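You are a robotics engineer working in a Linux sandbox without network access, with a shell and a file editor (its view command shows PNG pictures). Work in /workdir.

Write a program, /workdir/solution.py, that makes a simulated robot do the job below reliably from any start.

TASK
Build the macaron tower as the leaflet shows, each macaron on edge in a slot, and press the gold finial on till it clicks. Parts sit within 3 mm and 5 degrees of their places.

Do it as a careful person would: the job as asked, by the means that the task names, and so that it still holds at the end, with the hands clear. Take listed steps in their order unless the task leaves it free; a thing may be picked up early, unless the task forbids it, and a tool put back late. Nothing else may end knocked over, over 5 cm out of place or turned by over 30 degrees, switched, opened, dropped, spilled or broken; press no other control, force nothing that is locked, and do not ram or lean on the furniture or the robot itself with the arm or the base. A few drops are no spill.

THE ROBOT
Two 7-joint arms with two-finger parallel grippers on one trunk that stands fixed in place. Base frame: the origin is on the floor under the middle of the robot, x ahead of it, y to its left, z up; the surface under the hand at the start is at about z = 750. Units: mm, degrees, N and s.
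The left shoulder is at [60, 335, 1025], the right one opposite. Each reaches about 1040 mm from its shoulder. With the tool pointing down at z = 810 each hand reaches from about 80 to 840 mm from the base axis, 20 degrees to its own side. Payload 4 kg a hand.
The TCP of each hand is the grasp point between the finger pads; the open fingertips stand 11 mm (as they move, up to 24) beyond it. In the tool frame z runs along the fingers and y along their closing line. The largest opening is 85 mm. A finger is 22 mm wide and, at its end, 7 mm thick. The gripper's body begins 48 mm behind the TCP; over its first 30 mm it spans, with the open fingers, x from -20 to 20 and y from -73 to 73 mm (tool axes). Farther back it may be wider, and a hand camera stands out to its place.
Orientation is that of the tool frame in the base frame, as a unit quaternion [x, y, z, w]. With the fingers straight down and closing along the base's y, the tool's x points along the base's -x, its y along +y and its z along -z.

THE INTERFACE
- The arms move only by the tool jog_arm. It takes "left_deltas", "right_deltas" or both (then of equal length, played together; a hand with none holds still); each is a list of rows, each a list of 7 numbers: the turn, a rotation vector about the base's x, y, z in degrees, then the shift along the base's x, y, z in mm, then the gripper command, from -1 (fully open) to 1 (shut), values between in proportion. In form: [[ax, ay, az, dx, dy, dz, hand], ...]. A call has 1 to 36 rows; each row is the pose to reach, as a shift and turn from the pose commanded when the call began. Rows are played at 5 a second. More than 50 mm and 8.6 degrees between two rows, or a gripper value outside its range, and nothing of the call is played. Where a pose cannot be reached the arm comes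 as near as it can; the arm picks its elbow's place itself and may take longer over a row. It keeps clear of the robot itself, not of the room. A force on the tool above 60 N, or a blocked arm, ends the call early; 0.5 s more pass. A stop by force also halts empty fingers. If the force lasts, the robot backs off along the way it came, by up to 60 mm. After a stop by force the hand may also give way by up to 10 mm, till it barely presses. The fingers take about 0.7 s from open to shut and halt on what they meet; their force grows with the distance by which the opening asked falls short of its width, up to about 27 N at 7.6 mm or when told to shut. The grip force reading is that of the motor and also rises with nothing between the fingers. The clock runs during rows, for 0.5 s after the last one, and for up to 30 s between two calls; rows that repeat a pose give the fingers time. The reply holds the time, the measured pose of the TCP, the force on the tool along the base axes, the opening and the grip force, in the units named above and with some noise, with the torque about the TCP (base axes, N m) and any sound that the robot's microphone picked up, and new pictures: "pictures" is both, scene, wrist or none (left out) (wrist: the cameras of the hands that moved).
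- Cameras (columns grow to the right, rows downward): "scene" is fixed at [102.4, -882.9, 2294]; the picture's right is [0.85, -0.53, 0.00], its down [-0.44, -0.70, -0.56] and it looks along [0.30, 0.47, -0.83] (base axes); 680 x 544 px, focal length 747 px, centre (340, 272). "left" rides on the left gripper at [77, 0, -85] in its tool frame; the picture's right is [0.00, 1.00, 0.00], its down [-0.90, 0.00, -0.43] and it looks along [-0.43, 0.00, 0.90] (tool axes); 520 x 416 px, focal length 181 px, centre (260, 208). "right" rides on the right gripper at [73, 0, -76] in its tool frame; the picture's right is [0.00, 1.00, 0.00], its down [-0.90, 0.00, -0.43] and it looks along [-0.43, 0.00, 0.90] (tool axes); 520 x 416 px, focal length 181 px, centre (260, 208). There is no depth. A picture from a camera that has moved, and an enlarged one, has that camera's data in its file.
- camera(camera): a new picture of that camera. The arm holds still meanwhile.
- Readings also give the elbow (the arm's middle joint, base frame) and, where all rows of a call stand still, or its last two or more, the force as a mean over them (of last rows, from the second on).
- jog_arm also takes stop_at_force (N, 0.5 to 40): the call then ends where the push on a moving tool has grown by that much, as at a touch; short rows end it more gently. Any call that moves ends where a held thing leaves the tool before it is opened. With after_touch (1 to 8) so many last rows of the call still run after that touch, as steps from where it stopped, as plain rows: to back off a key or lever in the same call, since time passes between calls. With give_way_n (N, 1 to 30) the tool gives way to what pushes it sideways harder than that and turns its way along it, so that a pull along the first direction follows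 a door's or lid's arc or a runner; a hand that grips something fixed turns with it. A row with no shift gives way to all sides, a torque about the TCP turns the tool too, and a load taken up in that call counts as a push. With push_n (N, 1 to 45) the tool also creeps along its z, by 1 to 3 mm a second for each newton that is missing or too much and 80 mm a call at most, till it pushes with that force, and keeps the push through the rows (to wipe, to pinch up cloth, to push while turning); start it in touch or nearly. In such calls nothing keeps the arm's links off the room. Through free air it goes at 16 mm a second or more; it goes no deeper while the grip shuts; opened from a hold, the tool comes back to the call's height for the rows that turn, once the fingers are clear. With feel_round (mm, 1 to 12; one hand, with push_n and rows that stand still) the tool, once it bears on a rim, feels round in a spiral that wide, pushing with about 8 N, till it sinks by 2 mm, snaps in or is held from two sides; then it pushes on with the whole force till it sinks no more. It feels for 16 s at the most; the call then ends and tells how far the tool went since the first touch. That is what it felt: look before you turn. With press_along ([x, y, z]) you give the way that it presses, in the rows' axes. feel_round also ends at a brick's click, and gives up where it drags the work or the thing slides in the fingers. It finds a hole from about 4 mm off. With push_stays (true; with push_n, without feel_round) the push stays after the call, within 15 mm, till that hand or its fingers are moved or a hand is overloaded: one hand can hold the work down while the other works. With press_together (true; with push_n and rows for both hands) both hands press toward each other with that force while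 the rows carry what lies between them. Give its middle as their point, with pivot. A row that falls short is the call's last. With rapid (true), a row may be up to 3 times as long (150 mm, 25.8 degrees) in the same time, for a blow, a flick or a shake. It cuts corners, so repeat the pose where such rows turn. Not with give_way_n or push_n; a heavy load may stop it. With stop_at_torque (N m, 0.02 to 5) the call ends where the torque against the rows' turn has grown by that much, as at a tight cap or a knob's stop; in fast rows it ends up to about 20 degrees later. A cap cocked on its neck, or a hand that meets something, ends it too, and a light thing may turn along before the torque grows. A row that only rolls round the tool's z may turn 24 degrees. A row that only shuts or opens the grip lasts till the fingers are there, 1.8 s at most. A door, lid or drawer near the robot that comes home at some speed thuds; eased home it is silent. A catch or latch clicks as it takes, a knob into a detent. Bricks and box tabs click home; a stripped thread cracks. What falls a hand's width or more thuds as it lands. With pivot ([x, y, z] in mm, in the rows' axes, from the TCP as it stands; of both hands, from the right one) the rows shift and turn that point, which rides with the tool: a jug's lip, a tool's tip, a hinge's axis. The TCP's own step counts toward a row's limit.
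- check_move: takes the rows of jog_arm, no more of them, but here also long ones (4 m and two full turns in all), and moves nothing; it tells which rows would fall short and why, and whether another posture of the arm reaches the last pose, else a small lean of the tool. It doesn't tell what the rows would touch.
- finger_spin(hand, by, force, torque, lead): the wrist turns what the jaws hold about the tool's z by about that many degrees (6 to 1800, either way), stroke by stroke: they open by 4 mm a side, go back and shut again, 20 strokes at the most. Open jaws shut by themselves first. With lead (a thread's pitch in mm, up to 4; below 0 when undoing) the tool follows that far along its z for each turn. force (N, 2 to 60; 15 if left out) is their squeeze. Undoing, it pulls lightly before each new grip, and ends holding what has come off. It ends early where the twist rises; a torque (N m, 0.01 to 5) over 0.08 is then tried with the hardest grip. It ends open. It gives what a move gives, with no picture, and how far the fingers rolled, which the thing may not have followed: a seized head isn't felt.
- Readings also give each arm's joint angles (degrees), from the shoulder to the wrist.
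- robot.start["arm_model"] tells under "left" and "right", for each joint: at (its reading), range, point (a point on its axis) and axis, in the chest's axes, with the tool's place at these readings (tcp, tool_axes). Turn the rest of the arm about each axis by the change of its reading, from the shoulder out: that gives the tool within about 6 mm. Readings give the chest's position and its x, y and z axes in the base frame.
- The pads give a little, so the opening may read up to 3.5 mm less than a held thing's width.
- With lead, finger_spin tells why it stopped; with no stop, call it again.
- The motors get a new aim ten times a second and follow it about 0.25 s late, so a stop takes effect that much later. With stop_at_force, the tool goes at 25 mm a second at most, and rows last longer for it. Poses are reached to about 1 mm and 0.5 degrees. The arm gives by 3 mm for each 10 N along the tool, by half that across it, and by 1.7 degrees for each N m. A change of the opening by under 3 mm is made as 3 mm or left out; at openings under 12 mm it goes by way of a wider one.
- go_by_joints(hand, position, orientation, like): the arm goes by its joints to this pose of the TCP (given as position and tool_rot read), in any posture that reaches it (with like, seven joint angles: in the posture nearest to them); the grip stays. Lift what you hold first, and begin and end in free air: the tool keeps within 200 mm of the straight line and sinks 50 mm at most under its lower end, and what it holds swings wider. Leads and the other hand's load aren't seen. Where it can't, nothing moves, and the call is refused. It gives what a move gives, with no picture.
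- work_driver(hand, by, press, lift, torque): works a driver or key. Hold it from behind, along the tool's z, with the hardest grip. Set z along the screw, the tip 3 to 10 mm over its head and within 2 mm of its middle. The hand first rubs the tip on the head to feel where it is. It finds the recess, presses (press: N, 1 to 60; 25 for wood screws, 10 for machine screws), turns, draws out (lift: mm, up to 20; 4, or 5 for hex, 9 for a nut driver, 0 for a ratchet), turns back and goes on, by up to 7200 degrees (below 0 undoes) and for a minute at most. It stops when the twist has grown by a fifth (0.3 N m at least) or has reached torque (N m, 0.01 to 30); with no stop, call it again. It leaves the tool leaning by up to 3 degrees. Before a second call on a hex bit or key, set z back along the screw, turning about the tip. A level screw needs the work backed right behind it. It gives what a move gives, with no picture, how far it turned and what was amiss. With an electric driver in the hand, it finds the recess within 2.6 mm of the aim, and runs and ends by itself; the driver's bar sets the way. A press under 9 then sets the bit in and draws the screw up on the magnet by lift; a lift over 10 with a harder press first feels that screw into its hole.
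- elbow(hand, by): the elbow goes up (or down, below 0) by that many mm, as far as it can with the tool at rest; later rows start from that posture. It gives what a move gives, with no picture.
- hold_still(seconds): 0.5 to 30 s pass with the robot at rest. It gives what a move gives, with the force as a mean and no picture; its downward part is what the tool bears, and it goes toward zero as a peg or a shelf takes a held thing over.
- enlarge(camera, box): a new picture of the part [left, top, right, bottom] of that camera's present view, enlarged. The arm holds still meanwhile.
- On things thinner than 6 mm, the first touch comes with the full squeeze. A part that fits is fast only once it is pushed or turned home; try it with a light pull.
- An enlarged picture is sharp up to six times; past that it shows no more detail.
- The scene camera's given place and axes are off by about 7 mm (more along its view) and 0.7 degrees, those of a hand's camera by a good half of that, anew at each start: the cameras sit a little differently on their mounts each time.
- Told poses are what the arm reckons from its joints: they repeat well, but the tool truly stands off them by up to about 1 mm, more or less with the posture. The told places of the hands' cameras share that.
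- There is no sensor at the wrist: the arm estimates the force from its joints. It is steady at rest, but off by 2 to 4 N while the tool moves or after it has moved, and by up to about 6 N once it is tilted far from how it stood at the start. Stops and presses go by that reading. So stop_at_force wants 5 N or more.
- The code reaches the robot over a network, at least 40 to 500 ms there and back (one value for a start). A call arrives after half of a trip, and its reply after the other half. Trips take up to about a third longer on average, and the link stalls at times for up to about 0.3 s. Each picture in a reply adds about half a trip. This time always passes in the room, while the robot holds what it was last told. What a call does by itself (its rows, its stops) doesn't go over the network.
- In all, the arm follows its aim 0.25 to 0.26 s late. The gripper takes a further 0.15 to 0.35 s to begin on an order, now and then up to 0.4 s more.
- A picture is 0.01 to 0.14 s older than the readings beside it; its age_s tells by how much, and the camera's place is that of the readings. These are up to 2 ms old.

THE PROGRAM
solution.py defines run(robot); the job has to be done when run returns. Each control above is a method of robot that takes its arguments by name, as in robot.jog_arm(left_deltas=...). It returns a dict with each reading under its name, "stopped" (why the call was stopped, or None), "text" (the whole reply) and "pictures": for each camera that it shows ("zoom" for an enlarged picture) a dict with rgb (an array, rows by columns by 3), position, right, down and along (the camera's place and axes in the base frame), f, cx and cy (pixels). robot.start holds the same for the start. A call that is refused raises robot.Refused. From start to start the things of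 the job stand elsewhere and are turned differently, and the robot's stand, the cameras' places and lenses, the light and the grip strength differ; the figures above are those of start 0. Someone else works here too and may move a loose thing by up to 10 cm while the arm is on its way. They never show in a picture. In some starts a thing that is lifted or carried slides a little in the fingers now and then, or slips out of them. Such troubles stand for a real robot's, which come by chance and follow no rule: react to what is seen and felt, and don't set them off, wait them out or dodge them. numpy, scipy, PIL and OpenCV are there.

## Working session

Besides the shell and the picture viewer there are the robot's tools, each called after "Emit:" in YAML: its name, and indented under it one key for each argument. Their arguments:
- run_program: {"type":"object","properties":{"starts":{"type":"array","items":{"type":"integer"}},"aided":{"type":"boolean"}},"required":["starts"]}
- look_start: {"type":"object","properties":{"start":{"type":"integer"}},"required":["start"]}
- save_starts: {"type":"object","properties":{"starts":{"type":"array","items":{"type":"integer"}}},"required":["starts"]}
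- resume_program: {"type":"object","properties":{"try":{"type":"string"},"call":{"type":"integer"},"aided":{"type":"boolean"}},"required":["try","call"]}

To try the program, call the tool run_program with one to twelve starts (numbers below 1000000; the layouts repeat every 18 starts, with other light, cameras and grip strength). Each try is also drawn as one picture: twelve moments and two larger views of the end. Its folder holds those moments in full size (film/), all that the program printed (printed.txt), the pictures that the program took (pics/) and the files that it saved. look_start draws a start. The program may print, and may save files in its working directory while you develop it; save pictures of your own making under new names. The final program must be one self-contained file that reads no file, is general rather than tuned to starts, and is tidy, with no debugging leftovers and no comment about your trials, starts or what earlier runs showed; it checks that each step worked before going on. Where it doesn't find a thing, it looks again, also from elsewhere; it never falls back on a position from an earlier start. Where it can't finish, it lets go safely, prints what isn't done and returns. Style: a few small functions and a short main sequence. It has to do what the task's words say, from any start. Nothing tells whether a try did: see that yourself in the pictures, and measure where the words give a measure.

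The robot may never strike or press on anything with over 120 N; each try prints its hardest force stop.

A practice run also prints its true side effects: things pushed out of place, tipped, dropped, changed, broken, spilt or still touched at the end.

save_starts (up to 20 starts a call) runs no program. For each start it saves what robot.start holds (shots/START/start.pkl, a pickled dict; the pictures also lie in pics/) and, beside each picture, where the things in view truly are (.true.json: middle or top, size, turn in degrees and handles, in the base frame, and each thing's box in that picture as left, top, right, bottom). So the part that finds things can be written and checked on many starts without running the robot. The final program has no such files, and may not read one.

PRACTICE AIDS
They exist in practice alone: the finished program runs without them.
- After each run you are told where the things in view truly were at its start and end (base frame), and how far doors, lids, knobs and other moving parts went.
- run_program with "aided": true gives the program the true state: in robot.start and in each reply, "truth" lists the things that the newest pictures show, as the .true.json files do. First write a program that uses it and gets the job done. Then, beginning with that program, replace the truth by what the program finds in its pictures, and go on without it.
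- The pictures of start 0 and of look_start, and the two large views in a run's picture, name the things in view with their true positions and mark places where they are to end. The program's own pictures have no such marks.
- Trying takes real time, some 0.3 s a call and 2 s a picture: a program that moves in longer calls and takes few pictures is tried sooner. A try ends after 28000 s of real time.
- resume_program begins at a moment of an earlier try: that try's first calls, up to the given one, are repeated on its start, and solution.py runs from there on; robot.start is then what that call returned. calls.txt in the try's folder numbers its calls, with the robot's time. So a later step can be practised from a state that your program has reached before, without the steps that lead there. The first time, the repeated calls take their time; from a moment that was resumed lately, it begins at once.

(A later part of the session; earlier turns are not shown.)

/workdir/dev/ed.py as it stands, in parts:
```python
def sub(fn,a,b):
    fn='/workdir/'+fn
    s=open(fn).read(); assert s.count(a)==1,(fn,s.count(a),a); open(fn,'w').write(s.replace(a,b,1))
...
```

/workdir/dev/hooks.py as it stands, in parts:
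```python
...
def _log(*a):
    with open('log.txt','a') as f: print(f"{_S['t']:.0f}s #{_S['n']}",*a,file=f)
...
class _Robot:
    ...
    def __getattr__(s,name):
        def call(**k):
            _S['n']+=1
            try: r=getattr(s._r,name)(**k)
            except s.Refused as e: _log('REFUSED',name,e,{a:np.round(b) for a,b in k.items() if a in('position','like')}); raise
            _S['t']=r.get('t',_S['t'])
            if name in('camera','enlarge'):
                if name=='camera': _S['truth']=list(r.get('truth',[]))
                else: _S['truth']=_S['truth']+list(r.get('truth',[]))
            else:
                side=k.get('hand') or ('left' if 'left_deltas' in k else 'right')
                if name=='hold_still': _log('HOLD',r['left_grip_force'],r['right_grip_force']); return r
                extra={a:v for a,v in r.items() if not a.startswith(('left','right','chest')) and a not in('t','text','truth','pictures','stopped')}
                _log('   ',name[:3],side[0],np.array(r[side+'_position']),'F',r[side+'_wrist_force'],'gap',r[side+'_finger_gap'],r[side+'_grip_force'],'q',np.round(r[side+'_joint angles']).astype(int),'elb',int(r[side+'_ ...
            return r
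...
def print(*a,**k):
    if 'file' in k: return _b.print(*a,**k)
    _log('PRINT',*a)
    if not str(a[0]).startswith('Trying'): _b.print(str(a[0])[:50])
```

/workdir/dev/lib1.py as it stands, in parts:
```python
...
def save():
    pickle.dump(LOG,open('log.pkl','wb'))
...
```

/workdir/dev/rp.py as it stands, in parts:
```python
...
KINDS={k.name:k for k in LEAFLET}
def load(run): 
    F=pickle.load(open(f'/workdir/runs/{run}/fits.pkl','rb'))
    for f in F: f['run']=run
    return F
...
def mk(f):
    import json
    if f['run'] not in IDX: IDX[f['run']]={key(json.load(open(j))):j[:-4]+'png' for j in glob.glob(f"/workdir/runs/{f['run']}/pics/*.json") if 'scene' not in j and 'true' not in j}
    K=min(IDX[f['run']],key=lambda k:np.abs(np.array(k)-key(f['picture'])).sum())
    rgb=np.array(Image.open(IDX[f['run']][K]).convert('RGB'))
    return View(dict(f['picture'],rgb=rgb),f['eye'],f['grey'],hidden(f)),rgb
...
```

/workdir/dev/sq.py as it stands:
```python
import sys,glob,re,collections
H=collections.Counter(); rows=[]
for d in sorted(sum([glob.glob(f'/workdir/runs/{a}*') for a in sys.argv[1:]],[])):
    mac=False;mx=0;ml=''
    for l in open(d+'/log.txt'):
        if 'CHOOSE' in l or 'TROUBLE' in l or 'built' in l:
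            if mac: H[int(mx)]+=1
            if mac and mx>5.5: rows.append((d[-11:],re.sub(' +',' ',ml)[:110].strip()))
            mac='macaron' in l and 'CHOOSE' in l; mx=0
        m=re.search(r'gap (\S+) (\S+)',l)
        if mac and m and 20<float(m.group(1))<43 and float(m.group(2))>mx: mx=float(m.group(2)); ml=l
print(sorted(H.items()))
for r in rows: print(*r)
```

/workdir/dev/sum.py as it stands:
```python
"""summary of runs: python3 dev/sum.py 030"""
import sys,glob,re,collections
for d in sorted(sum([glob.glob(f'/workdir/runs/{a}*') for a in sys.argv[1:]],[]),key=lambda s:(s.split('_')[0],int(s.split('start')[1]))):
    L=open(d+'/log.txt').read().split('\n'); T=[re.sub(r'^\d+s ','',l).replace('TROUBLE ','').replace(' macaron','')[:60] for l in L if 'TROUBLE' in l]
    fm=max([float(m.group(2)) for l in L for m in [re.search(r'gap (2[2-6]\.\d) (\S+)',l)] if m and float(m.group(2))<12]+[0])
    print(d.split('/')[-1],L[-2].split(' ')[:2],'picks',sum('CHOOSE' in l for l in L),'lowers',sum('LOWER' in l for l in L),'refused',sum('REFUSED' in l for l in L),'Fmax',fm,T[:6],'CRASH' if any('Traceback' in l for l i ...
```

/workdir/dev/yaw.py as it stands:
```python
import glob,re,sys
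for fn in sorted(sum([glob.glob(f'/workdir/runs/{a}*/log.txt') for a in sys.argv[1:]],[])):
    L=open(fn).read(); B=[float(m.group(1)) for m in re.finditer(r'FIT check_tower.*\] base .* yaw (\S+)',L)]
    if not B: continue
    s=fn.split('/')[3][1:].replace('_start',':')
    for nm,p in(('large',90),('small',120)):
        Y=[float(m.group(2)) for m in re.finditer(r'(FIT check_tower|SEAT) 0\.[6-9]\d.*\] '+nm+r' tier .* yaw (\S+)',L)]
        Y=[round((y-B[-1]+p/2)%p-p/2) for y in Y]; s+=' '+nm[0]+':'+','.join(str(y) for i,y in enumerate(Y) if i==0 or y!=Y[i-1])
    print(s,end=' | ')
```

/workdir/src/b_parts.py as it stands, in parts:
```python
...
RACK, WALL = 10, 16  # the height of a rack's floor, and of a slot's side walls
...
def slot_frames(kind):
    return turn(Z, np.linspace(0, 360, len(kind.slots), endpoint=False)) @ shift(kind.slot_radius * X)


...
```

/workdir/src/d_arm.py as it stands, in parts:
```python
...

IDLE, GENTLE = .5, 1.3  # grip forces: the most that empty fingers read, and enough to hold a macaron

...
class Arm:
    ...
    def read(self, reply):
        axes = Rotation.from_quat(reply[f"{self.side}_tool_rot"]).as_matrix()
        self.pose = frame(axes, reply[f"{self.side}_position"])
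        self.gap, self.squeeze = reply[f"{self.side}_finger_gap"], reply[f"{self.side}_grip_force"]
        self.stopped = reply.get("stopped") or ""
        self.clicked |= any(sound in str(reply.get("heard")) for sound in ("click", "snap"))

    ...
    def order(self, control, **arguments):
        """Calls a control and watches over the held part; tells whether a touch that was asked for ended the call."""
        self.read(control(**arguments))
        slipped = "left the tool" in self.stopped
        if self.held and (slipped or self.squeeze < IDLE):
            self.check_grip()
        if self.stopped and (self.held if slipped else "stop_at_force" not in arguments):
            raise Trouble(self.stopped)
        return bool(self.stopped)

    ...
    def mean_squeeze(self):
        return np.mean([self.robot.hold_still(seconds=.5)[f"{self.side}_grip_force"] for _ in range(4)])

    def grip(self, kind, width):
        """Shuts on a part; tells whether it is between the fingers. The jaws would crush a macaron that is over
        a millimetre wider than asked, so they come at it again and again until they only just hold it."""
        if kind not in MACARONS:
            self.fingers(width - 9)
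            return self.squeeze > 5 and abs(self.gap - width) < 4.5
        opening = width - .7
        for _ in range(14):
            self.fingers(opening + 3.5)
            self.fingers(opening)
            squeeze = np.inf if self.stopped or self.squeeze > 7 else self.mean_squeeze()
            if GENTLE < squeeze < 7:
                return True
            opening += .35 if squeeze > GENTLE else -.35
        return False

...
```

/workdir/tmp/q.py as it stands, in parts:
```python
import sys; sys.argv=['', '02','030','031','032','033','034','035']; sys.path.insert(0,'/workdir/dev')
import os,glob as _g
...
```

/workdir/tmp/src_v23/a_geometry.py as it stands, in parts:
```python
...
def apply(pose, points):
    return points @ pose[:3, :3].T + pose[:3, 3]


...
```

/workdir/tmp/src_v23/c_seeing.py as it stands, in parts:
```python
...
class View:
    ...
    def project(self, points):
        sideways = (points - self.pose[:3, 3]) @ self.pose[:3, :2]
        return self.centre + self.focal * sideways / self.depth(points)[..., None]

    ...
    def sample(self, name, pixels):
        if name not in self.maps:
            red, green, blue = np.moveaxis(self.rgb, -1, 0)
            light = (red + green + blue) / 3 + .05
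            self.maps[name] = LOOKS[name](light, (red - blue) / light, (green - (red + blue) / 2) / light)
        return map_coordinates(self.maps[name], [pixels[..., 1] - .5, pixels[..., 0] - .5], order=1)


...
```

```bash
cd /workdir; python3 dev/sum.py 040 | cut -c1-300; python3 dev/slides.py 040 | cut -c1-400; for s in 78 89 62; do grep MEAN runs/040_start$s/log.txt | awk '{printf "%s ",$4}'; echo; done; grep -h HOLD runs/040_start78/log.txt | head -12 | awk '{printf "%s,%s ",$4,$5}'; echo; python3 dev/sq.py 040; grep -h 'FIT check_grip' runs/040_*/log.txt | grep macaron | python3 -c "
import sys,re,numpy as np
D=np.array([[float(x) for x in re.search(r'd \[([^\]]*)\]',l).group(1).split()] for l in sys.stdin]); print(len(D),D.std(0).round(2),abs(D).max(0))"; grep -h 'FIT check_grip' runs/039_*/log.txt | grep macaron | python3 -c "
import sys,re,numpy as np
D=np.array([[float(x) for x in re.search(r'd \[([^\]]*)\]',l).group(1).split()] for l in sys.stdin]); print(len(D),D.std(0).round(2),abs(D).max(0))"
```

```text
040_start62 ['1289s', '#833'] picks 19 lowers 38 refused 0 Fmax 2.5 ['#352 stopped in row 4 (left hand): the held thing left the t', '#357 the large tier slipped out of the fingers'] 
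040_start78 ['913s', '#823'] picks 19 lowers 38 refused 0 Fmax 2.6 ['#569 the fingers missed the small tier'] 
040_start89 ['978s', '#833'] picks 20 lowers 39 refused 0 Fmax 2.6 ['#34 the base is no longer where it was'] 
040_start62 #357 SLIP large jog z862 p633 t18 dep10.0
040_start78 #440 teal 0.85 [0,0,4,1,0,0] p306
1.52 0.32 0.45 0.22 1.88 0.45 1.68 0.5 2.15 0.42 0.4 1.38 0.55 
1.92 0.55 0.92 2.12 0.3 1.9 0.75 1.32 0.25 1.8 0.88 1.38 0.38 0.75 
1.5 1.7 1.55 1.05 0.32 1.12 1.92 1.18 0.38 1.6 1.38 0.4 
0.0,1.1 0.0,1.5 0.1,2.0 0.1,1.5 0.7,0.0 0.3,0.1 0.3,0.0 0.0,0.1 0.1,0.3 0.1,0.4 0.0,0.4 0.1,0.7 
[(0, 10), (1, 15), (2, 11)]
118 [0.5  0.25 0.82 0.45 0.79 0.36] [1.7 0.7 4.5 1.3 1.9 0.9]
432 [0.53 0.26 0.68 0.47 0.75 0.41] [2.3 0.6 3.5 1.2 2.2 1.1]
```

```bash
cd /workdir; grep -h 'left the tool' runs/0[34]*/log.txt | grep -oE 'gap \S+ \S+' | awk '{print $3}' | sort -n | uniq -c | tr '\n' ' '; echo; grep -hoE 'gap (3[6-9]|4[2-9]|[5-8][0-9])\.[0-9] \S+' runs/03[789]*/log.txt | awk '{print $3}' | sort -n | uniq -c | tr '\n' ' '; echo; grep -h 'left the tool' runs/0[34]*/log.txt | sed -E 's/ +/ /g' | grep -oE '(stopped|ended).*' | cut -c1-150 | sed -E 's/row [0-9]+/row N/; s/(left|right) hand/H/' | sort | uniq -c | sort -rn | head -5
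```

```text
      8 0.0      20 0.1       1 0.3       1 0.7       1 1.3       1 1.6       1 2.0       1 2.3       1 2.6 
   2676 0.0    2706 0.1     303 0.2      11 0.3       3 21.5       2 21.6       1 21.7       1 21.8       1 21.9       1 22.2       1 22.4       2 22.5       1 22.7       1 22.8       1 34.0       1 34.2       1 34.3       1 34.4       2 34.7       1 34.8       1 41.1       2 41.2       1 41.3       2 41.4       1 41.9 
      6 stopped in row N (H): the held thing left the tool; the commanded pose is now the measured one {'stopped in row 2 (left hand)': 'the held thin
      5 stopped in row N (H): the held thing left the tool; the commanded pose is now the measured one {'stopped in row 5 (left hand)': 'the held thin
      5 stopped in row N (H): the held thing left the tool; the commanded pose is now the measured one {'stopped in row 4 (right hand)': 'the held th
      4 stopped in row N (H): the held thing left the tool; the commanded pose is now the measured one {'stopped in row 2 (right hand)': 'the held th
      3 stopped in row N (H): the held thing left the tool; the commanded pose is now the measured one {'stopped in row 5 (right hand)': 'the held th
```

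```bash
cd /workdir; cat > tmp/e.py <<'EOF'
import sys; sys.path.insert(0,'/workdir/dev')
from ed import *
B,C,D,E,F=['src/'+n for n in('b_parts.py','c_seeing.py','d_arm.py','e_plan.py','f_job.py')]
sub(D,'IDLE, GENTLE = .5, 1.3','IDLE, GENTLE = .4, 1.1')
sub(D,'''            squeeze = np.inf if self.stopped or self.squeeze > 7 else self.mean_squeeze()
            if GENTLE < squeeze < 7:
                return True
            opening += .35 if squeeze > GENTLE else -.35
''','''            too_tight = self.stopped or self.squeeze > 6
            if not too_tight and self.mean_squeeze() > GENTLE:
                return True
            opening += .4 if too_tight else -.2
''')
sub(D,'''(slipped or self.squeeze < IDLE):
''','''(slipped or self.squeeze < IDLE):
            self.squeeze = self.mean_squeeze()
''')
sub(D,'for _ in range(14):','for _ in range(16):')
EOF
python3 tmp/e.py; cat >> dev/hooks.py <<'EOF'
_ms=Arm.mean_squeeze
def _ms2(self):
    r=_ms(self); _log('MEAN',round(r,2),_sys._getframe(1).f_code.co_name); return r
Arm.mean_squeeze=_ms2
EOF
sed -i "s/if name=='hold_still': _log('HOLD',r\['left_grip_force'\],r\['right_grip_force'\]); return r/if name=='hold_still': return r/" dev/hooks.py; dev/build.sh; sed -n 84,165p src/d_arm.py
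```

```text
1266 solution.py

    def order(self, control, **arguments):
        """Calls a control and watches over the held part; tells whether a touch that was asked for ended the call."""
        self.read(control(**arguments))
        slipped = "left the tool" in self.stopped
        if self.held and (slipped or self.squeeze < IDLE):
            self.squeeze = self.mean_squeeze()
            self.check_grip()
        if self.stopped and (self.held if slipped else "stop_at_force" not in arguments):
            raise Trouble(self.stopped)
        return bool(self.stopped)

    def rise(self, height):
        if self.pose[2, 3] < height - 3:
            self.jog(self.within_reach(raised(self.pose, height)))

    def swing(self, pose, splits=2):
        """Goes to the pose by the joints; where that is refused, in shorter stages."""
        joints = self.joints(pose)
        try:
            self.order(self.robot.go_by_joints, hand=self.side, position=pose[:3, 3].tolist(), like=joints.tolist(),
                       orientation=Rotation.from_matrix(pose[:3, :3]).as_quat().tolist())
        except self.robot.Refused:
            if splits:
                self.swing(self.pose_at((self.joints(self.pose) + joints) / 2), splits - 1)
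                self.swing(pose, splits - 1)
            else:
                self.jog(pose)

    def travel(self, pose, height):
        """Goes to the pose from above, crossing the table no lower than this height."""
        self.rise(height)
        self.swing(self.within_reach(raised(pose, height)))
        if not self.is_at(pose):
            self.jog(pose)

    def stay(self, rows, **options):
        self.play(np.zeros((rows, 6)), **options)

    def fingers(self, opening):
        self.opening = opening
        self.stay(2)

    def mean_squeeze(self):
        return np.mean([self.robot.hold_still(seconds=.5)[f"{self.side}_grip_force"] for _ in range(4)])

    def grip(self, kind, width):
        """Shuts on a part; tells whether it is between the fingers. The jaws would crush a macaron that is over
        a millimetre wider than asked, so they come at it again and again until they only just hold it."""
        if kind not in MACARONS:
            self.fingers(width - 9)
            return self.squeeze > 5 and abs(self.gap - width) < 4.5
        opening = width - .7
        for _ in range(16):
            self.fingers(opening + 3.5)
            self.fingers(opening)
            too_tight = self.stopped or self.squeeze > 6
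            if not too_tight and self.mean_squeeze() > GENTLE:
                return True
            opening += .4 if too_tight else -.2
        return False

    def check_grip(self):
        """Makes sure that the held part is still there and measures how it sits; tells whether much as before."""
        kind, before, share = self.held.kind, self.held.pose, 0
        pose = self.pose @ before
        if not seen_end_on(kind, inverse(before)):
            self.look()
            view = self.look_at(Part(kind, pose), masked=False)
            found, share = fit(view, kind, pose, BY_THE_PEG if kind.slots else IN_HAND, self.pose)
            slide = offset(pose @ shift(kind.grip * Z), found @ shift(kind.grip * Z))
            if share > max(agreement(view, kind, pose) + .05, .4) and (kind is not COLUMN or np.linalg.norm(slide) > 3):
                self.held.pose = inverse(self.pose) @ found
        if self.squeeze < IDLE and (share < .5 or kind not in MACARONS):
            self.held = None
            raise Trouble(f"the {kind.name} slipped out of the fingers")
        return np.linalg.norm(offset(before, self.held.pose)[3:]) < 10

    def view(self, picture, masked=True):
        hidden = [apply(self.pose, box(*sides)) for sides in hand_boxes(self.gap, self.gap)[:6]]
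        hidden.append(apply(self.pose, box((-40, 24), (-45, 45), (-75, -45))))
        if self.held and masked:
```

Emit:
run_program:
  starts: [57,60,65,77,78,85,91,99]
  aided: true

```text
start 57: the program ran to its end; ended at 1019 s after 878 calls; force stops 0; side effects: none; picture: runs/041_start57/film.png
truly, at the start (base frame, mm): tower base middle [625.0, -61.0, 773.0], turned 93.0 degrees; tower column middle [508.0, 101.0, 776.0], turned 44.0 degrees; large tier middle [876.0, 292.0, 768.0], turned -11.0 degrees; tower column middle [502.0, -448.0, 776.0], turned -142.0 degrees; small tier middle [684.0, -271.0, 768.0], turned 75.0 degrees; purple macaron middle [598.0, 213.0, 780.0], turned -3.0 degrees; purple macaron middle [456.0, -290.0, 780.0], turned 4.0 degrees; purple macaron middle [667.0, 93.0, 780.0], turned -3.0 degrees; purple macaron middle [526.0, -227.0, 780.0], turned 4.0 degrees; purple macaron middle [593.0, 97.0, 780.0], turned -3.0 degrees; teal macaron middle [530.0, -285.0, 780.0], turned 4.0 degrees; teal macaron middle [595.0, 155.0, 780.0], turned -3.0 degrees; teal macaron middle [672.0, 209.0, 780.0], turned -3.0 degrees; teal macaron middle [461.0, -348.0, 780.0], turned 4.0 degrees; white macaron middle [452.0, -232.0, 780.0], turned 4.0 degrees; white macaron middle [669.0, 151.0, 780.0], turned -3.0 degrees
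truly, at the end (base frame, mm): tower base middle [625.0, -61.0, 773.0], turned 93.0 degrees; tower column middle [625.0, -61.0, 874.0], turned -5.0 degrees; large tier middle [625.0, -61.0, 842.0], turned -122.0 degrees; small tier middle [625.0, -62.0, 906.0], turned 117.0 degrees; purple macaron middle [566.0, -24.0, 784.0], turned -33.0 degrees; purple macaron middle [571.0, -105.0, 784.0], turned 39.0 degrees; purple macaron middle [649.0, -125.0, 784.0], turned -69.0 degrees; purple macaron middle [696.0, -57.0, 784.0], turned 3.0 degrees; purple macaron middle [643.0, 8.0, 784.0], turned 76.0 degrees; teal macaron middle [596.0, -108.0, 848.0], turned 58.0 degrees; teal macaron middle [580.0, -34.0, 848.0], turned -32.0 degrees; teal macaron middle [669.0, -90.0, 848.0], turned -32.0 degrees; teal macaron middle [654.0, -17.0, 848.0], turned 58.0 degrees; white macaron middle [623.0, -100.0, 912.0], turned 87.0 degrees; white macaron middle [592.0, -41.0, 912.0], turned -33.0 degrees; white macaron middle [660.0, -44.0, 912.0], turned 27.0 degrees
The tower is built.

start 60: the program ran to its end; ended at 900 s after 800 calls; force stops 0; side effects: none; picture: runs/041_start60/film.png
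truly, at the start (base frame, mm): tower base middle [654.0, 44.0, 773.0], turned -91.0 degrees; tower column middle [480.0, 49.0, 776.0], turned -98.0 degrees; large tier middle [778.0, 384.0, 768.0], turned 99.0 degrees; tower column middle [386.0, -331.0, 776.0], turned -59.0 degrees; small tier middle [740.0, -155.0, 768.0], turned -94.0 degrees; purple macaron middle [480.0, 328.0, 780.0], turned -18.0 degrees; purple macaron middle [499.0, -172.0, 780.0], turned -4.0 degrees; purple macaron middle [514.0, 195.0, 780.0], turned -18.0 degrees; purple macaron middle [577.0, -119.0, 780.0], turned -4.0 degrees; purple macaron middle [444.0, 218.0, 780.0], turned -18.0 degrees; teal macaron middle [573.0, -177.0, 780.0], turned -4.0 degrees; teal macaron middle [462.0, 273.0, 780.0], turned -18.0 degrees; teal macaron middle [550.0, 305.0, 780.0], turned -18.0 degrees; teal macaron middle [495.0, -230.0, 780.0], turned -4.0 degrees; white macaron middle [503.0, -114.0, 780.0], turned -4.0 degrees; white macaron middle [532.0, 250.0, 780.0], turned -18.0 degrees
truly, at the end (base frame, mm): tower base middle [654.0, 44.0, 773.0], turned -91.0 degrees; large tier middle [655.0, 44.0, 842.0], turned 89.0 degrees; small tier middle [655.0, 45.0, 906.0], turned -94.0 degrees; purple macaron middle [584.0, 45.0, 784.0], turned 0.0 degrees; purple macaron middle [709.0, 3.0, 784.0], turned -37.0 degrees; teal macaron middle [602.0, 44.0, 848.0], turned -1.0 degrees; teal macaron middle [654.0, -9.0, 848.0], turned 89.0 degrees; white macaron middle [677.0, 78.0, 912.0], turned 56.0 degrees; white macaron middle [673.0, 8.0, 912.0], turned -64.0 degrees; white macaron middle [616.0, 47.0, 912.0], turned -4.0 degrees; tower finial middle [655.0, 45.0, 941.0], turned 23.0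 degrees; macaron rack middle [497.0, 262.0, 763.0], turned -108.0 degrees; macaron rack middle [536.0, -175.0, 763.0], turned -94.0 degrees
The tower is built.

start 65: the program ran to its end; ended at 1212 s after 1103 calls; force stops 0; side effects: none; picture: runs/041_start65/film.png
truly, at the start (base frame, mm): tower base middle [696.0, 36.0, 773.0], turned -92.0 degrees; tower column middle [815.0, 423.0, 776.0], turned -82.0 degrees; large tier middle [857.0, 292.0, 768.0], turned -89.0 degrees; tower column middle [666.0, -437.0, 776.0], turned 85.0 degrees; small tier middle [867.0, -319.0, 768.0], turned 2.0 degrees; purple macaron middle [644.0, 343.0, 780.0], turned -10.0 degrees; purple macaron middle [653.0, -180.0, 780.0], turned 0.0 degrees; purple macaron middle [697.0, 216.0, 780.0], turned -10.0 degrees; purple macaron middle [727.0, -122.0, 780.0], turned 0.0 degrees; purple macaron middle [624.0, 229.0, 780.0], turned -10.0 degrees; teal macaron middle [727.0, -180.0, 780.0], turned 0.0 degrees; teal macaron middle [634.0, 286.0, 780.0], turned -10.0 degrees; teal macaron middle [717.0, 331.0, 780.0], turned -10.0 degrees; teal macaron middle [653.0, -238.0, 780.0], turned 0.0 degrees; white macaron middle [653.0, -122.0, 780.0], turned 0.0 degrees; white macaron middle [707.0, 273.0, 780.0], turned -10.0 degrees
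truly, at the end (base frame, mm): tower base middle [696.0, 36.0, 773.0], turned -92.0 degrees; large tier middle [695.0, 36.0, 842.0], turned -5.0 degrees; small tier middle [696.0, 36.0, 906.0], turned 28.0 degrees; purple macaron middle [677.0, 102.0, 784.0], turned -74.0 degrees; purple macaron middle [752.0, 75.0, 784.0], turned 34.0 degrees; purple macaron middle [627.0, 39.0, 784.0], turned -3.0 degrees; teal macaron middle [700.0, 91.0, 848.0], turned -95.0 degrees; teal macaron middle [641.0, 42.0, 848.0], turned -5.0 degrees; white macaron middle [655.0, 38.0, 912.0], turned -2.0 degrees; white macaron middle [713.0, 1.0, 912.0], turned -62.0 degrees; white macaron middle [717.0, 69.0, 912.0], turned 57.0 degrees; tower finial middle [696.0, 36.0, 941.0], turned 12.0 degrees; macaron rack middle [670.0, 279.0, 763.0], turned -100.0 degrees
The tower is built.

start 77: the program ran to its end; ended at 945 s after 848 calls; force stops 0; side effects: none; picture: runs/041_start77/film.png
truly, at the start (base frame, mm): tower base middle [649.0, 0.0, 773.0], turned -86.0 degrees; tower column middle [478.0, 115.0, 776.0], turned 92.0 degrees; large tier middle [807.0, 357.0, 768.0], turned 156.0 degrees; tower column middle [727.0, -179.0, 776.0], turned -166.0 degrees; small tier middle [774.0, -359.0, 768.0], turned 1.0 degrees; purple macaron middle [569.0, 290.0, 780.0], turned -10.0 degrees; purple macaron middle [464.0, -243.0, 780.0], turned 18.0 degrees; purple macaron middle [621.0, 163.0, 780.0], turned -10.0 degrees; purple macaron middle [516.0, -165.0, 780.0], turned 18.0 degrees; purple macaron middle [548.0, 176.0, 780.0], turned -10.0 degrees; teal macaron middle [534.0, -221.0, 780.0], turned 18.0 degrees; teal macaron middle [558.0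, 233.0, 780.0], turned -10.0 degrees; teal macaron middle [642.0, 277.0, 780.0], turned -10.0 degrees; teal macaron middle [481.0, -298.0, 780.0], turned 18.0 degrees; white macaron middle [446.0, -188.0, 780.0], turned 18.0 degrees; white macaron middle [631.0, 220.0, 780.0], turned -10.0 degrees
truly, at the end (base frame, mm): tower base middle [649.0, 0.0, 773.0], turned -86.0 degrees; large tier middle [649.0, -1.0, 842.0], turned 95.0 degrees; small tier middle [650.0, 0.0, 906.0], turned 34.0 degrees; purple macaron middle [707.0, -36.0, 784.0], turned -32.0 degrees; purple macaron middle [633.0, -67.0, 784.0], turned 76.0 degrees; purple macaron middle [580.0, -5.0, 784.0], turned 4.0 degrees; teal macaron middle [596.0, -5.0, 848.0], turned 5.0 degrees; teal macaron middle [654.0, -53.0, 848.0], turned 95.0 degrees; white macaron middle [667.0, 34.0, 912.0], turned 64.0 degrees; white macaron middle [672.0, -35.0, 912.0], turned -56.0 degrees; white macaron middle [610.0, -2.0, 912.0], turned 4.0 degrees; tower finial middle [650.0, 0.0, 941.0], turned -92.0 degrees; macaron rack middle [499.0, -232.0, 763.0], turned -72.0 degrees; macaron rack middle [595.0, 227.0, 763.0], turned -100.0 degrees
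The tower is built.

start 78: the program ran to its end; ended at 922 s after 802 calls; force stops 0; side effects: none; picture: runs/041_start78/film.png
truly, at the start (base frame, mm): tower base middle [654.0, 44.0, 773.0], turned -91.0 degrees; tower column middle [480.0, 49.0, 776.0], turned -98.0 degrees; large tier middle [778.0, 384.0, 768.0], turned 99.0 degrees; tower column middle [386.0, -331.0, 776.0], turned -59.0 degrees; small tier middle [740.0, -155.0, 768.0], turned -94.0 degrees; purple macaron middle [480.0, 328.0, 780.0], turned -18.0 degrees; purple macaron middle [499.0, -172.0, 780.0], turned -4.0 degrees; purple macaron middle [514.0, 195.0, 780.0], turned -18.0 degrees; purple macaron middle [577.0, -119.0, 780.0], turned -4.0 degrees; purple macaron middle [444.0, 218.0, 780.0], turned -18.0 degrees; teal macaron middle [573.0, -177.0, 780.0], turned -4.0 degrees; teal macaron middle [462.0, 273.0, 780.0], turned -18.0 degrees; teal macaron middle [550.0, 305.0, 780.0], turned -18.0 degrees; teal macaron middle [495.0, -230.0, 780.0], turned -4.0 degrees; white macaron middle [503.0, -114.0, 780.0], turned -4.0 degrees; white macaron middle [532.0, 250.0, 780.0], turned -18.0 degrees
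truly, at the end (base frame, mm): tower base middle [654.0, 44.0, 773.0], turned -91.0 degrees; large tier middle [654.0, 44.0, 842.0], turned 90.0 degrees; small tier middle [655.0, 44.0, 906.0], turned -89.0 degrees; purple macaron middle [709.0, 3.0, 784.0], turned -37.0 degrees; purple macaron middle [632.0, -21.0, 784.0], turned 72.0 degrees; purple macaron middle [585.0, 45.0, 784.0], turned -1.0 degrees; teal macaron middle [601.0, 44.0, 848.0], turned 1.0 degrees; teal macaron middle [655.0, -11.0, 848.0], turned 91.0 degrees; white macaron middle [614.0, 43.0, 912.0], turned 1.0 degrees; white macaron middle [676.0, 8.0, 912.0], turned -59.0 degrees; white macaron middle [674.0, 77.0, 912.0], turned 61.0 degrees; tower finial middle [655.0, 44.0, 941.0], turned 11.0 degrees; macaron rack middle [497.0, 262.0, 763.0], turned -108.0 degrees; macaron rack middle [536.0, -175.0, 763.0], turned -94.0 degrees
The tower is built.

start 85: the program ran to its end; ended at 920 s after 816 calls; force stops 0; side effects: none; picture: runs/041_start85/film.png
truly, at the start (base frame, mm): tower base middle [723.0, 44.0, 773.0], turned -94.0 degrees; tower column middle [742.0, 446.0, 776.0], turned -145.0 degrees; large tier middle [769.0, 264.0, 768.0], turned -73.0 degrees; tower column middle [456.0, -285.0, 776.0], turned -122.0 degrees; small tier middle [800.0, -151.0, 768.0], turned 173.0 degrees; purple macaron middle [498.0, 237.0, 780.0], turned -5.0 degrees; purple macaron middle [604.0, -193.0, 780.0], turned 3.0 degrees; purple macaron middle [562.0, 115.0, 780.0], turned -5.0 degrees; purple macaron middle [675.0, -132.0, 780.0], turned 3.0 degrees; purple macaron middle [489.0, 121.0, 780.0], turned -5.0 degrees; teal macaron middle [678.0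, -190.0, 780.0], turned 3.0 degrees; teal macaron middle [494.0, 179.0, 780.0], turned -5.0 degrees; teal macaron middle [572.0, 230.0, 780.0], turned -5.0 degrees; teal macaron middle [607.0, -251.0, 780.0], turned 3.0 degrees; white macaron middle [601.0, -136.0, 780.0], turned 3.0 degrees; white macaron middle [567.0, 173.0, 780.0], turned -5.0 degrees
truly, at the end (base frame, mm): tower base middle [723.0, 44.0, 773.0], turned -94.0 degrees; large tier middle [723.0, 43.0, 842.0], turned -94.0 degrees; small tier middle [724.0, 43.0, 906.0], turned 147.0 degrees; purple macaron middle [776.0, -1.0, 784.0], turned -39.0 degrees; purple macaron middle [706.0, 111.0, 784.0], turned -76.0 degrees; purple macaron middle [782.0, 82.0, 784.0], turned 32.0 degrees; purple macaron middle [655.0, 48.0, 784.0], turned -3.0 degrees; teal macaron middle [668.0, 47.0, 848.0], turned -4.0 degrees; teal macaron middle [727.0, 98.0, 848.0], turned -94.0 degrees; teal macaron middle [720.0, -12.0, 848.0], turned 86.0 degrees; white macaron middle [683.0, 45.0, 912.0], turned -3.0 degrees; white macaron middle [742.0, 7.0, 912.0], turned -61.0 degrees; white macaron middle [745.0, 75.0, 912.0], turned -123.0 degrees; tower finial middle [724.0, 43.0, 941.0], turned 71.0 degrees; macaron rack middle [530.0, 176.0, 763.0], turned -95.0 degrees
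The tower is built.

start 91: the program ran to its end; ended at 908 s after 778 calls; force stops 0; side effects: none; picture: runs/041_start91/film.png
truly, at the start (base frame, mm): tower base middle [510.0, -61.0, 773.0], turned -98.0 degrees; tower column middle [471.0, 127.0, 776.0], turned -66.0 degrees; large tier middle [834.0, 288.0, 768.0], turned 123.0 degrees; tower column middle [409.0, -442.0, 776.0], turned 105.0 degrees; small tier middle [745.0, -240.0, 768.0], turned 100.0 degrees; purple macaron middle [551.0, 210.0, 780.0], turned 9.0 degrees; purple macaron middle [481.0, -307.0, 780.0], turned 20.0 degrees; purple macaron middle [641.0, 107.0, 780.0], turned 9.0 degrees; purple macaron middle [531.0, -227.0, 780.0], turned 20.0 degrees; purple macaron middle [568.0, 95.0, 780.0], turned 9.0 degrees; teal macaron middle [550.0, -281.0, 780.0], turned 20.0 degrees; teal macaron middle [560.0, 153.0, 780.0], turned 9.0 degrees; teal macaron middle [624.0, 221.0, 780.0], turned 9.0 degrees; teal macaron middle [501.0, -361.0, 780.0], turned 20.0 degrees; white macaron middle [461.0, -252.0, 780.0], turned 20.0 degrees; white macaron middle [633.0, 164.0, 780.0], turned 9.0 degrees
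truly, at the end (base frame, mm): tower base middle [510.0, -61.0, 773.0], turned -98.0 degrees; large tier middle [510.0, -61.0, 842.0], turned -8.0 degrees; small tier middle [511.0, -60.0, 906.0], turned 142.0 degrees; purple macaron middle [439.0, -52.0, 784.0], turned -7.0 degrees; purple macaron middle [560.0, -108.0, 784.0], turned -44.0 degrees; purple macaron middle [479.0, -125.0, 784.0], turned 65.0 degrees; teal macaron middle [563.0, -68.0, 848.0], turned -9.0 degrees; teal macaron middle [455.0, -54.0, 848.0], turned -8.0 degrees; teal macaron middle [503.0, -116.0, 848.0], turned 82.0 degrees; white macaron middle [536.0, -29.0, 912.0], turned 51.0 degrees; white macaron middle [526.0, -99.0, 912.0], turned -68.0 degrees; white macaron middle [470.0, -54.0, 912.0], turned -8.0 degrees; tower finial middle [511.0, -60.0, 941.0], turned -73.0 degrees; macaron rack middle [515.0, -294.0, 763.0], turned -70.0 degrees; macaron rack middle [596.0, 158.0, 763.0], turned -81.0 degrees
The tower is built.

start 99: the program ran to its end; ended at 1088 s after 882 calls; force stops 0; side effects: none; picture: runs/041_start99/film.png
truly, at the start (base frame, mm): tower base middle [595.0, -15.0, 773.0], turned 88.0 degrees; tower column middle [687.0, 387.0, 776.0], turned -25.0 degrees; large tier middle [865.0, 342.0, 768.0], turned -82.0 degrees; tower column middle [489.0, -381.0, 776.0], turned 93.0 degrees; small tier middle [769.0, -319.0, 768.0], turned 5.0 degrees; purple macaron middle [572.0, 286.0, 780.0], turned 4.0 degrees; purple macaron middle [527.0, -257.0, 780.0], turned -5.0 degrees; purple macaron middle [653.0, 175.0, 780.0], turned 4.0 degrees; purple macaron middle [606.0, -207.0, 780.0], turned -5.0 degrees; purple macaron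 middle [579.0, 170.0, 780.0], turned 4.0 degrees; teal macaron middle [601.0, -264.0, 780.0], turned -5.0 degrees; teal macaron middle [576.0, 228.0, 780.0], turned 4.0 degrees; teal macaron middle [646.0, 291.0, 780.0], turned 4.0 degrees; teal macaron middle [522.0, -315.0, 780.0], turned -5.0 degrees; white macaron middle [533.0, -200.0, 780.0], turned -5.0 degrees; white macaron middle [649.0, 233.0, 780.0], turned 4.0 degrees
truly, at the end (base frame, mm): tower base middle [595.0, -15.0, 773.0], turned 88.0 degrees; large tier middle [596.0, -15.0, 842.0], turned -147.0 degrees; small tier middle [596.0, -14.0, 906.0], turned 63.0 degrees; purple macaron middle [666.0, -18.0, 784.0], turned -2.0 degrees; purple macaron middle [613.0, -83.0, 784.0], turned 106.0 degrees; purple macaron middle [541.0, 29.0, 784.0], turned -39.0 degrees; purple macaron middle [536.0, -54.0, 784.0], turned 34.0 degrees; teal macaron middle [550.0, -45.0, 848.0], turned 33.0 degrees; teal macaron middle [626.0, -61.0, 848.0], turned -58.0 degrees; white macaron middle [633.0, -33.0, 912.0], turned -27.0 degrees; white macaron middle [594.0, 27.0, 912.0], turned -87.0 degrees; white macaron middle [563.0, -35.0, 912.0], turned 34.0 degrees; tower finial middle [596.0, -14.0, 941.0], turned -98.0 degrees; macaron rack middle [564.0, -261.0, 763.0], turned -95.0 degrees; macaron rack middle [612.0, 231.0, 763.0], turned -86.0 degrees
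The tower is built.
```

```bash
cd /workdir; cp -r src tmp/src_v24; python3 dev/sum.py 041 | cut -c1-300; python3 dev/slides.py 041 | cut -c1-300; for s in 57 60 65 77 78 85 91 99; do grep MEAN runs/041_start$s/log.txt | awk '{printf "%s%s ",$4,($5=="grip")?"":"*"}'; echo; done; python3 dev/sq.py 041; python3 dev/yaw.py 041; grep -n "small" runs/041_start60/log.txt | grep -E "SEAT|check_|CHOOSE" | sed -E 's/ +/ /g' | cut -c1-190
```

```text
041_start57 ['1019s', '#878'] picks 19 lowers 38 refused 0 Fmax 3.0 ['#608 the fingers missed the small tier'] 
041_start60 ['900s', '#800'] picks 18 lowers 37 refused 0 Fmax 2.8 [] 
041_start65 ['1212s', '#1103'] picks 22 lowers 43 refused 3 Fmax 2.7 ['#402 the large tier slipped out of the fingers', '#488 the purple slipped out of the fingers', '#802 the small tier slipped out of the fingers', '#1036 the finial slipped out of the fingers'] 
041_start77 ['945s', '#848'] picks 18 lowers 36 refused 0 Fmax 2.8 ['#374 the fingers missed the large tier'] 
041_start78 ['922s', '#802'] picks 18 lowers 37 refused 1 Fmax 2.8 [] 
041_start85 ['920s', '#816'] picks 18 lowers 37 refused 0 Fmax 3.3 [] 
041_start91 ['908s', '#778'] picks 17 lowers 35 refused 0 Fmax 2.7 [] 
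041_start99 ['1088s', '#882'] picks 19 lowers 38 refused 1 Fmax 2.9 ['#607 the small tier slipped out of the fingers'] 
041_start65 #395 larg 0.93 [-1,0,4,0,-1,0] p591 | #402 SLIP large jog z907 p765 t12 dep8.5 | #488 SLIP purple jog z849 p46 t8 dep3.4 | #802 SLIP small jog z981 p741 t12 dep7.8 | #1036 SLIP finial jog z849 p46 t3 dep10.0
041_start91 #377 larg 0.96 [3,0,1,0,-2,0] p482
041_start99 #607 SLIP small jog z981 p180 t6 dep10.0
0.78 2.17 0.8 2.45 0.32 2.17 0.45 2.42 0.57 2.22 0.98 2.42 1.65 0.5 2.2 0.82 2.17 0.7 1.95 1.75 0.5 1.98 
1.7 0.75 2.42 0.82 2.02 0.72 2.17 0.4 2.33 1.78 0.95 2.15 0.82 2.12 0.45 2.28 1.78 0.62 2.15 0.65 2.17 
1.35 0.52 1.62 0.73 1.67 0.12 1.85 0.45 1.48 0.15* 1.27 0.02* 0.62 2.12 1.05 1.9 0.32 1.58 0.48 1.65 0.02* 1.15 0.62 1.52 0.3 1.92 0.1* 
0.98 1.9 0.68 2.05 1.67 0.55 2.25 0.4 2.17 1.92 0.57 2.05 0.7 2.02 0.42 1.98 1.78 0.58 2.0 0.35 2.08 
1.62 0.65 1.95 0.42 1.9 0.92 1.75 0.52 1.92 0.52 2.1 1.58 0.85 1.68 0.57 2.1 0.57 1.98 1.87 0.68 2.15 
1.72 0.4 2.7 0.62 2.42 0.7 2.62 0.75 2.3 0.57 2.42 1.65 0.9 2.78 1.0 2.3 0.45 2.43 0.8 2.58 0.7 2.8 
0.68 1.75 1.5 0.8 1.78 0.57 2.02 0.38 1.78 0.65 2.2 1.5 0.45 1.78 0.72 2.0 1.58 0.38 1.7 0.52 1.52 
1.65 0.78 2.08 0.6 1.88 0.7 2.2 0.38 2.17 1.48 0.75 2.05 0.3 2.0 0.4 2.05 0.1* 1.8 0.92 2.12 0.32 2.08 
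[(1, 7), (2, 83), (3, 7)]
41:57 l:0,1,0,1 s:0,1 | 41:60 l:0,-1 s:0,-3,-2 | 41:65 l:0,-1,0,-3,-4 s:0,-1 | 41:77 l:1 s:1,0,-1,0,-1 | 41:78 l:0,1 s:1,0,1 | 41:85 l:0,-1 s:1,0,1 | 41:91 l:0 s:0,-1 | 41:99 l:0 s:0,1 | 492:640s #587 CHOOSE small tier right cost 0.36 seat 0 at [ 740.4 -154.2 786.9] lean 15 camz 0.26 head 36 width 15 depth 9.2 cpu 0.1
504:661s #600 FIT check_grip 0.94 108 d [-0.8 -0. 0.3 0. 0.2 0.4] small tier [ 740. -156.3 813.8] tilt 0.2 az -132 yaw 55.4 | err [-0. -1.3 -0.2] tyaw -94.0 ttilt 0 dyaw -0.6
510:666s #606 FIT check_grip 0.86 108 d [-0.1 -0. -0.2 -0.5 -0.2 0.4] small tier [525.6 -60. 955.3] tilt 0.4 az 62 yaw 58.5 | err [-0.4 -1. 0.3] tyaw -91.0 ttilt 0 dyaw -0.5
513:669s #610 FIT check_grip 0.93 108 d [-0.4 -0. -0.2 -0.3 0. 0.3] small tier [655.3 42. 934.6] tilt 0.4 az -154 yaw 58.2 | err [-0.7 -1. -0.4] tyaw -91.0 ttilt 0 dyaw -0.8
520:678s #617 SEAT 0.93 196 small tier [655.8 43.3 906.1] tilt 1.0 az -98 yaw 178.9 | err [-0.2 -1.7 0.1] tyaw -91.0 ttilt 0 dyaw -0.1
540:704s #639 FIT check_tower 0.93 196 d [ 0.1 0.4 0.1 0. -0. 0.1] small tier [655.7 43.5 906.2] tilt 0.3 az -113 yaw 179.0 | err [-0.3 -1.5 0.2] tyaw -91.0 ttilt 0 dyaw 0.0
552:715s #654 FIT check_tower 0.93 187 d [-0.9 0.2 -0. 0. -0. -2.9] small tier [654.8 43.7 906.2] tilt 0.3 az -116 yaw 176.1 | err [-0.2 -1.3 0.2] tyaw -94.0 ttilt 0 dyaw 0.1
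575:749s #682 FIT check_tower 0.97 187 d [-0.1 2. -0. 0. -0. -0. ] small tier [654.7 45.7 906.2] tilt 0.3 az -116 yaw 176.1 | err [-0.3 0.7 0.2] tyaw -94.0 ttilt 0 dyaw 0.1
587:761s #697 FIT check_tower 0.92 178 d [ 0.3 0.1 -0.2 0. 0. 0.3] small tier [655. 45.8 905.9] tilt 0.3 az -114 yaw 176.4 | err [-0. 0.8 -0.1] tyaw -94.0 ttilt 0 dyaw 0.4
610:797s #725 FIT check_tower 0.87 178 d [ 0. -1.8 0.1 0. -0. -0.5] small tier [655. 44. 906.] tilt 0.3 az -115 yaw 175.9 | err [-0. -1. 0.] tyaw -94.0 ttilt 0 dyaw -0.1
622:809s #740 FIT check_tower 0.88 169 d [ 0.2 0. -0. 0. -0. 0.1] small tier [655.1 44. 906. ] tilt 0.3 az -115 yaw 176.0 | err [ 0.1 -1. 0. ] tyaw -94.0 ttilt 0 dyaw 0.0
662:869s #774 FIT check_tower 0.82 169 d [-0. 1.6 -0.1 0. 0. 0.6] small tier [655.1 45.6 905.9] tilt 0.3 az -113 yaw 176.6 | err [ 0.1 0.6 -0.1] tyaw -94.0 ttilt 0 dyaw 0.6
```

```bash
cd /workdir; cat > dev/acc.py <<'EOF'
"""final accuracy from the truth seen in the wide pictures"""
import sys,glob,pickle,numpy as np
np.set_printoptions(suppress=True,precision=2)
rows=[];stack=[]
for d in sorted(sum([glob.glob(f'/workdir/runs/{a}*') for a in sys.argv[1:]],[])):
    W=[f for f in pickle.load(open(d+'/fits.pkl','rb')) if f['who']=='wide']
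    last={}
    for f in W:
        for t in f['truth']:
            if 'tier' in t['name'] or 'base' in t['name']: last[t['name']]=t
        for col,pl,n,r,z in(('purple','tower base',5,70,784),('teal','large tier',4,55,848),('white','small tier',3,40,912)):
            if pl not in last: continue
            P=last[pl]
            for t in f['truth']:
                if col in t['name'] and abs(t['centre'][2]-z)<1.5 and any(u['name']==pl for u in f['truth']):
                    v=np.array(t['centre'][:2])-P['centre'][:2]; a=np.degrees(np.arctan2(v[1],v[0]))-(P['yaw']-90); k=round(a/(360/n)); a-=k*360/n
                    dy=(t['yaw']-(P['yaw']-90+k*360/n)+90)%180-90
                    if np.hypot(*v)<r+8: last[col,k%n]=(n,np.hypot(*v)-r,np.radians(a)*r,dy,t['tilt']-90,d[-11:])
    rows+=[v for k,v in last.items() if isinstance(k,tuple)]
    stack.append([np.hypot(*(np.array(last[p]['centre'][:2])-last['tower base']['centre'][:2])) for p in('large tier','small tier')])
for n in(5,4,3):
    A=np.array([r[1:5] for r in rows if r[0]==n]); print(n,len(A),'mean',A.mean(0),'sd',A.std(0),'min',A.min(0),'max',A.max(0),'dist max',np.hypot(A[:,0],A[:,1]).max().round(1))
print([ (r[5],r[0],round(r[1],1),round(r[2],1)) for r in rows if np.hypot(r[1],r[2])>2.7]); print('tiers off axis',np.mean(stack,0),np.max(stack,0))
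EOF
python3 dev/acc.py 037_start6 038 039 040 041
```

```text
5 205 mean [-0.4   0.04  0.11  0.  ] sd [1.04 0.73 0.68 0.  ] min [-2.2 -1.5 -2.   0. ] max [1.87 2.02 5.   0.  ] dist max 2.7
4 164 mean [-1.08 -0.    0.01  0.  ] sd [1.19 0.75 0.37 0.  ] min [-3.39 -1.71 -1.    0.  ] max [1.32 1.93 1.   0.  ] dist max 3.4
3 94 mean [-0.11 -0.11  0.03  0.  ] sd [1.23 0.65 0.47 0.  ] min [-2.05 -2.31 -2.    0.  ] max [2.19 1.05 2.   0.  ] dist max 2.4
[('037_start60', 4, np.float64(-3.0), np.float64(1.0)), ('038_start77', 4, np.float64(-2.9), np.float64(-0.7)), ('038_start78', 4, np.float64(-3.0), np.float64(0.0)), ('038_start79', 4, np.float64(-3.0), np.float64(0.1)), ('038_start80', 4, np.float64(-2.7), np.float64(-0.9)), ('038_start81', 4, np.float64(-2.3), np.float64(-1.5)), ('038_start81', 4, np.float64(-3.4), np.float64(0.5)), ('038_start83', 4, np.float64(-3.0), np.float64(0.9)), ('039_start87', 4, np.float64(-3.0), np.float64(0.1)), ('039_start88', 4, np.float64(-2.2), np.float64(-1.7)), ('039_start95', 4, np.float64(-2.7), np.float64(1.5)), ('039_start96', 4, np.float64(-3.0), np.float64(-0.1)), ('040_start78', 4, np.float64(-3.0), np.float64(0.0)), ('041_start57', 4, np.float64(-2.5), np.float64(1.0)), ('041_start60', 4, np.float64(-3.0), np.float64(-0.1)), ('041_start77', 4, np.float64(-2.7), np.float64(1.5)), ('041_start77', 4, np.float64(-2.8), np.float64(0.5)), ('041_start78', 4, np.float64(-3.0), np.float64(1.1)), ('041_start91', 4, np.float64(-2.7), np.float64(1.4))]
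tiers off axis [0.9  1.05] [1.41 2.24]
```

```bash
cd /workdir; cat dev/rp.py | head -30; ls runs/041_start91/pics | sed -n '1,3p'; grep -nE "check_tower" runs/041_start91/log.txt | awk '{print $2,$6,$(NF-13),$(NF-14)}' | tr '\n' ';' | cut -c1-900; grep -E "SEAT.*tier" runs/041_start91/log.txt | cut -c1-150
```

```text
exec(open('/workdir/dev/t1.py').read())
from PIL import Image
KINDS={k.name:k for k in LEAFLET}
def load(run): 
    F=pickle.load(open(f'/workdir/runs/{run}/fits.pkl','rb'))
    for f in F: f['run']=run
    return F
def hidden(f):
    h=[apply(f['tool'],box(*s)) for s in hand_boxes(f['gap'],f['gap'])[:6]]+[apply(f['tool'],box((-40,24),(-45,45),(-75,-45)))]
    if f['held'] and f['masked']: h+=[apply(f['tool']@f['held'][1],b) for b in KINDS[f['held'][0]].solids]
    return h
IDX={}
def key(c): return tuple(np.r_[c['position'],c['cx'],c['cy'],c['f']])
def mk(f):
    import json
    if f['run'] not in IDX: IDX[f['run']]={key(json.load(open(j))):j[:-4]+'png' for j in glob.glob(f"/workdir/runs/{f['run']}/pics/*.json") if 'scene' not in j and 'true' not in j}
    K=min(IDX[f['run']],key=lambda k:np.abs(np.array(k)-key(f['picture'])).sum())
    rgb=np.array(Image.open(IDX[f['run']][K]).convert('RGB'))
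    return View(dict(f['picture'],rgb=rgb),f['eye'],f['grey'],hidden(f)),rgb
def show(fs,cols=3,scale=1,refit=False,maps=None):
    ims=[]
    for f in fs:
        v,rgb=mk(f); k=KINDS[f['kind']]; T,s=fit(v,k,f['guess'],f['spreads'],f['axes']) if refit else (f['pose'],f['share'])
        ims.append(draw(v,k,T,rgb,f"{f['run'][4:]} #{f['n']} {f['who']} {s:.2f}"))
        if maps: ims.append(np.dstack([np.uint8(np.clip(v.maps[k.colour],0,1)*255)]*3))
    savegrid(ims,cols,scale=scale)
if __name__=='__main__' and len(sys.argv)>2:
    F=load(sys.argv[1]); show([f for f in F if f['who']!='wide' and str(f['n']) in sys.argv[2].split(',')],int(sys.argv[3]) if len(sys.argv)>3 else 3,maps=len(sys.argv)>4)
000_left.json
000_left.png
000_right.json
#147 210 -112 az;#162 211 -113 az;#184 205 -108 az;#199 202 -108 az;#227 192 -106 az;#242 193 -100 az;#269 189 -101 az;#284 184 -103 az;#312 176 -99 az;#327 175 -92 az;#344 166 -86 az;#375 142 yaw -82;#417 208 -84 az;#432 199 yaw -87;#454 199 -88 az;#469 190 -91 az;#496 190 -95 az;#511 181 -100 az;#539 181 -104 az;#554 172 -108 az;#570 172 yaw -96;#600 171 yaw -93;#635 196 -88 az;#650 187 -87 az;#678 187 -86 az;#693 178 -86 az;#721 178 yaw -83;#736 169 -80 az;#752 169 -67 az;
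453s #388 SEAT 0.92 208 large tier [509.6 -61.6 841.9] tilt 0.5 az -99 yaw 172.4 | err [-0.4 -0.6 -1.1] tyaw -8.0 ttilt 0 dyaw 0.4
712s #613 SEAT 0.96 196 small tier [510.8 -59.6 906.1] tilt 0.5 az -114 yaw 172.3 | err [-0.2  1.4  0.1] tyaw 143.0 ttilt 0 dyaw -0.7
```

```bash
cd /workdir; cat > tmp/q.py <<'EOF'
import sys; sys.argv=sys.argv[:1]
exec(open('/workdir/dev/rp.py').read())
acc={}
for run in ['041_start57','041_start60','041_start77','041_start78','041_start85','041_start91','041_start99']:
    F=load(run); seen={}
    for f in F:
        if f['who']=='check_tower' and f['share']>.7 and seen.get(f['kind'],0)<1 or f['who']=='see' and f['kind'] in('base','large tier','small tier') and f['share']>.85 and f['picture']['position'][2]-f['pose'][2,3]<270:
            if f['who']=='check_tower': seen[f['kind']]=1
            k=KINDS[f['kind']]; v,rgb=mk(f); g=np.float32(rgb).mean(2)
            xs,ys=np.meshgrid(np.arange(-30,30,.125),np.arange(-22,22,.125))
            for slot in slot_frames(k):
                ims=[]
                for h in (WALL,10):
                    P=apply(f['pose']@slot,np.stack([xs,ys,0*xs+h],-1)); px=v.project(P)
                    if v.sample('clear',px).min()<.5: break
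                    im=map_coordinates(g,[px[...,1]-.5,px[...,0]-.5],order=1); ims.append(im/np.median(im))
                else: acc.setdefault(k.name,[]).append(ims)
rows=[]
for name in('base','large tier','small tier'):
    A=np.median(acc[name],0); print(name,len(acc[name]))
    ims=[cv2.cvtColor(np.uint8(np.clip((a-.8)/.35,0,1)*255),cv2.COLOR_GRAY2RGB) for a in A]
    for im in ims:
        for x in(-20,-10,0,10,20): im[::6,int((x+30)*8)]=(255,0,0)
    rows.append(np.hstack(ims))
Image.fromarray(np.vstack(rows)).save('/workdir/tmp/a.png')
EOF
python3 tmp/q.py
```

```text
base 73
large tier 47
small tier 48
```

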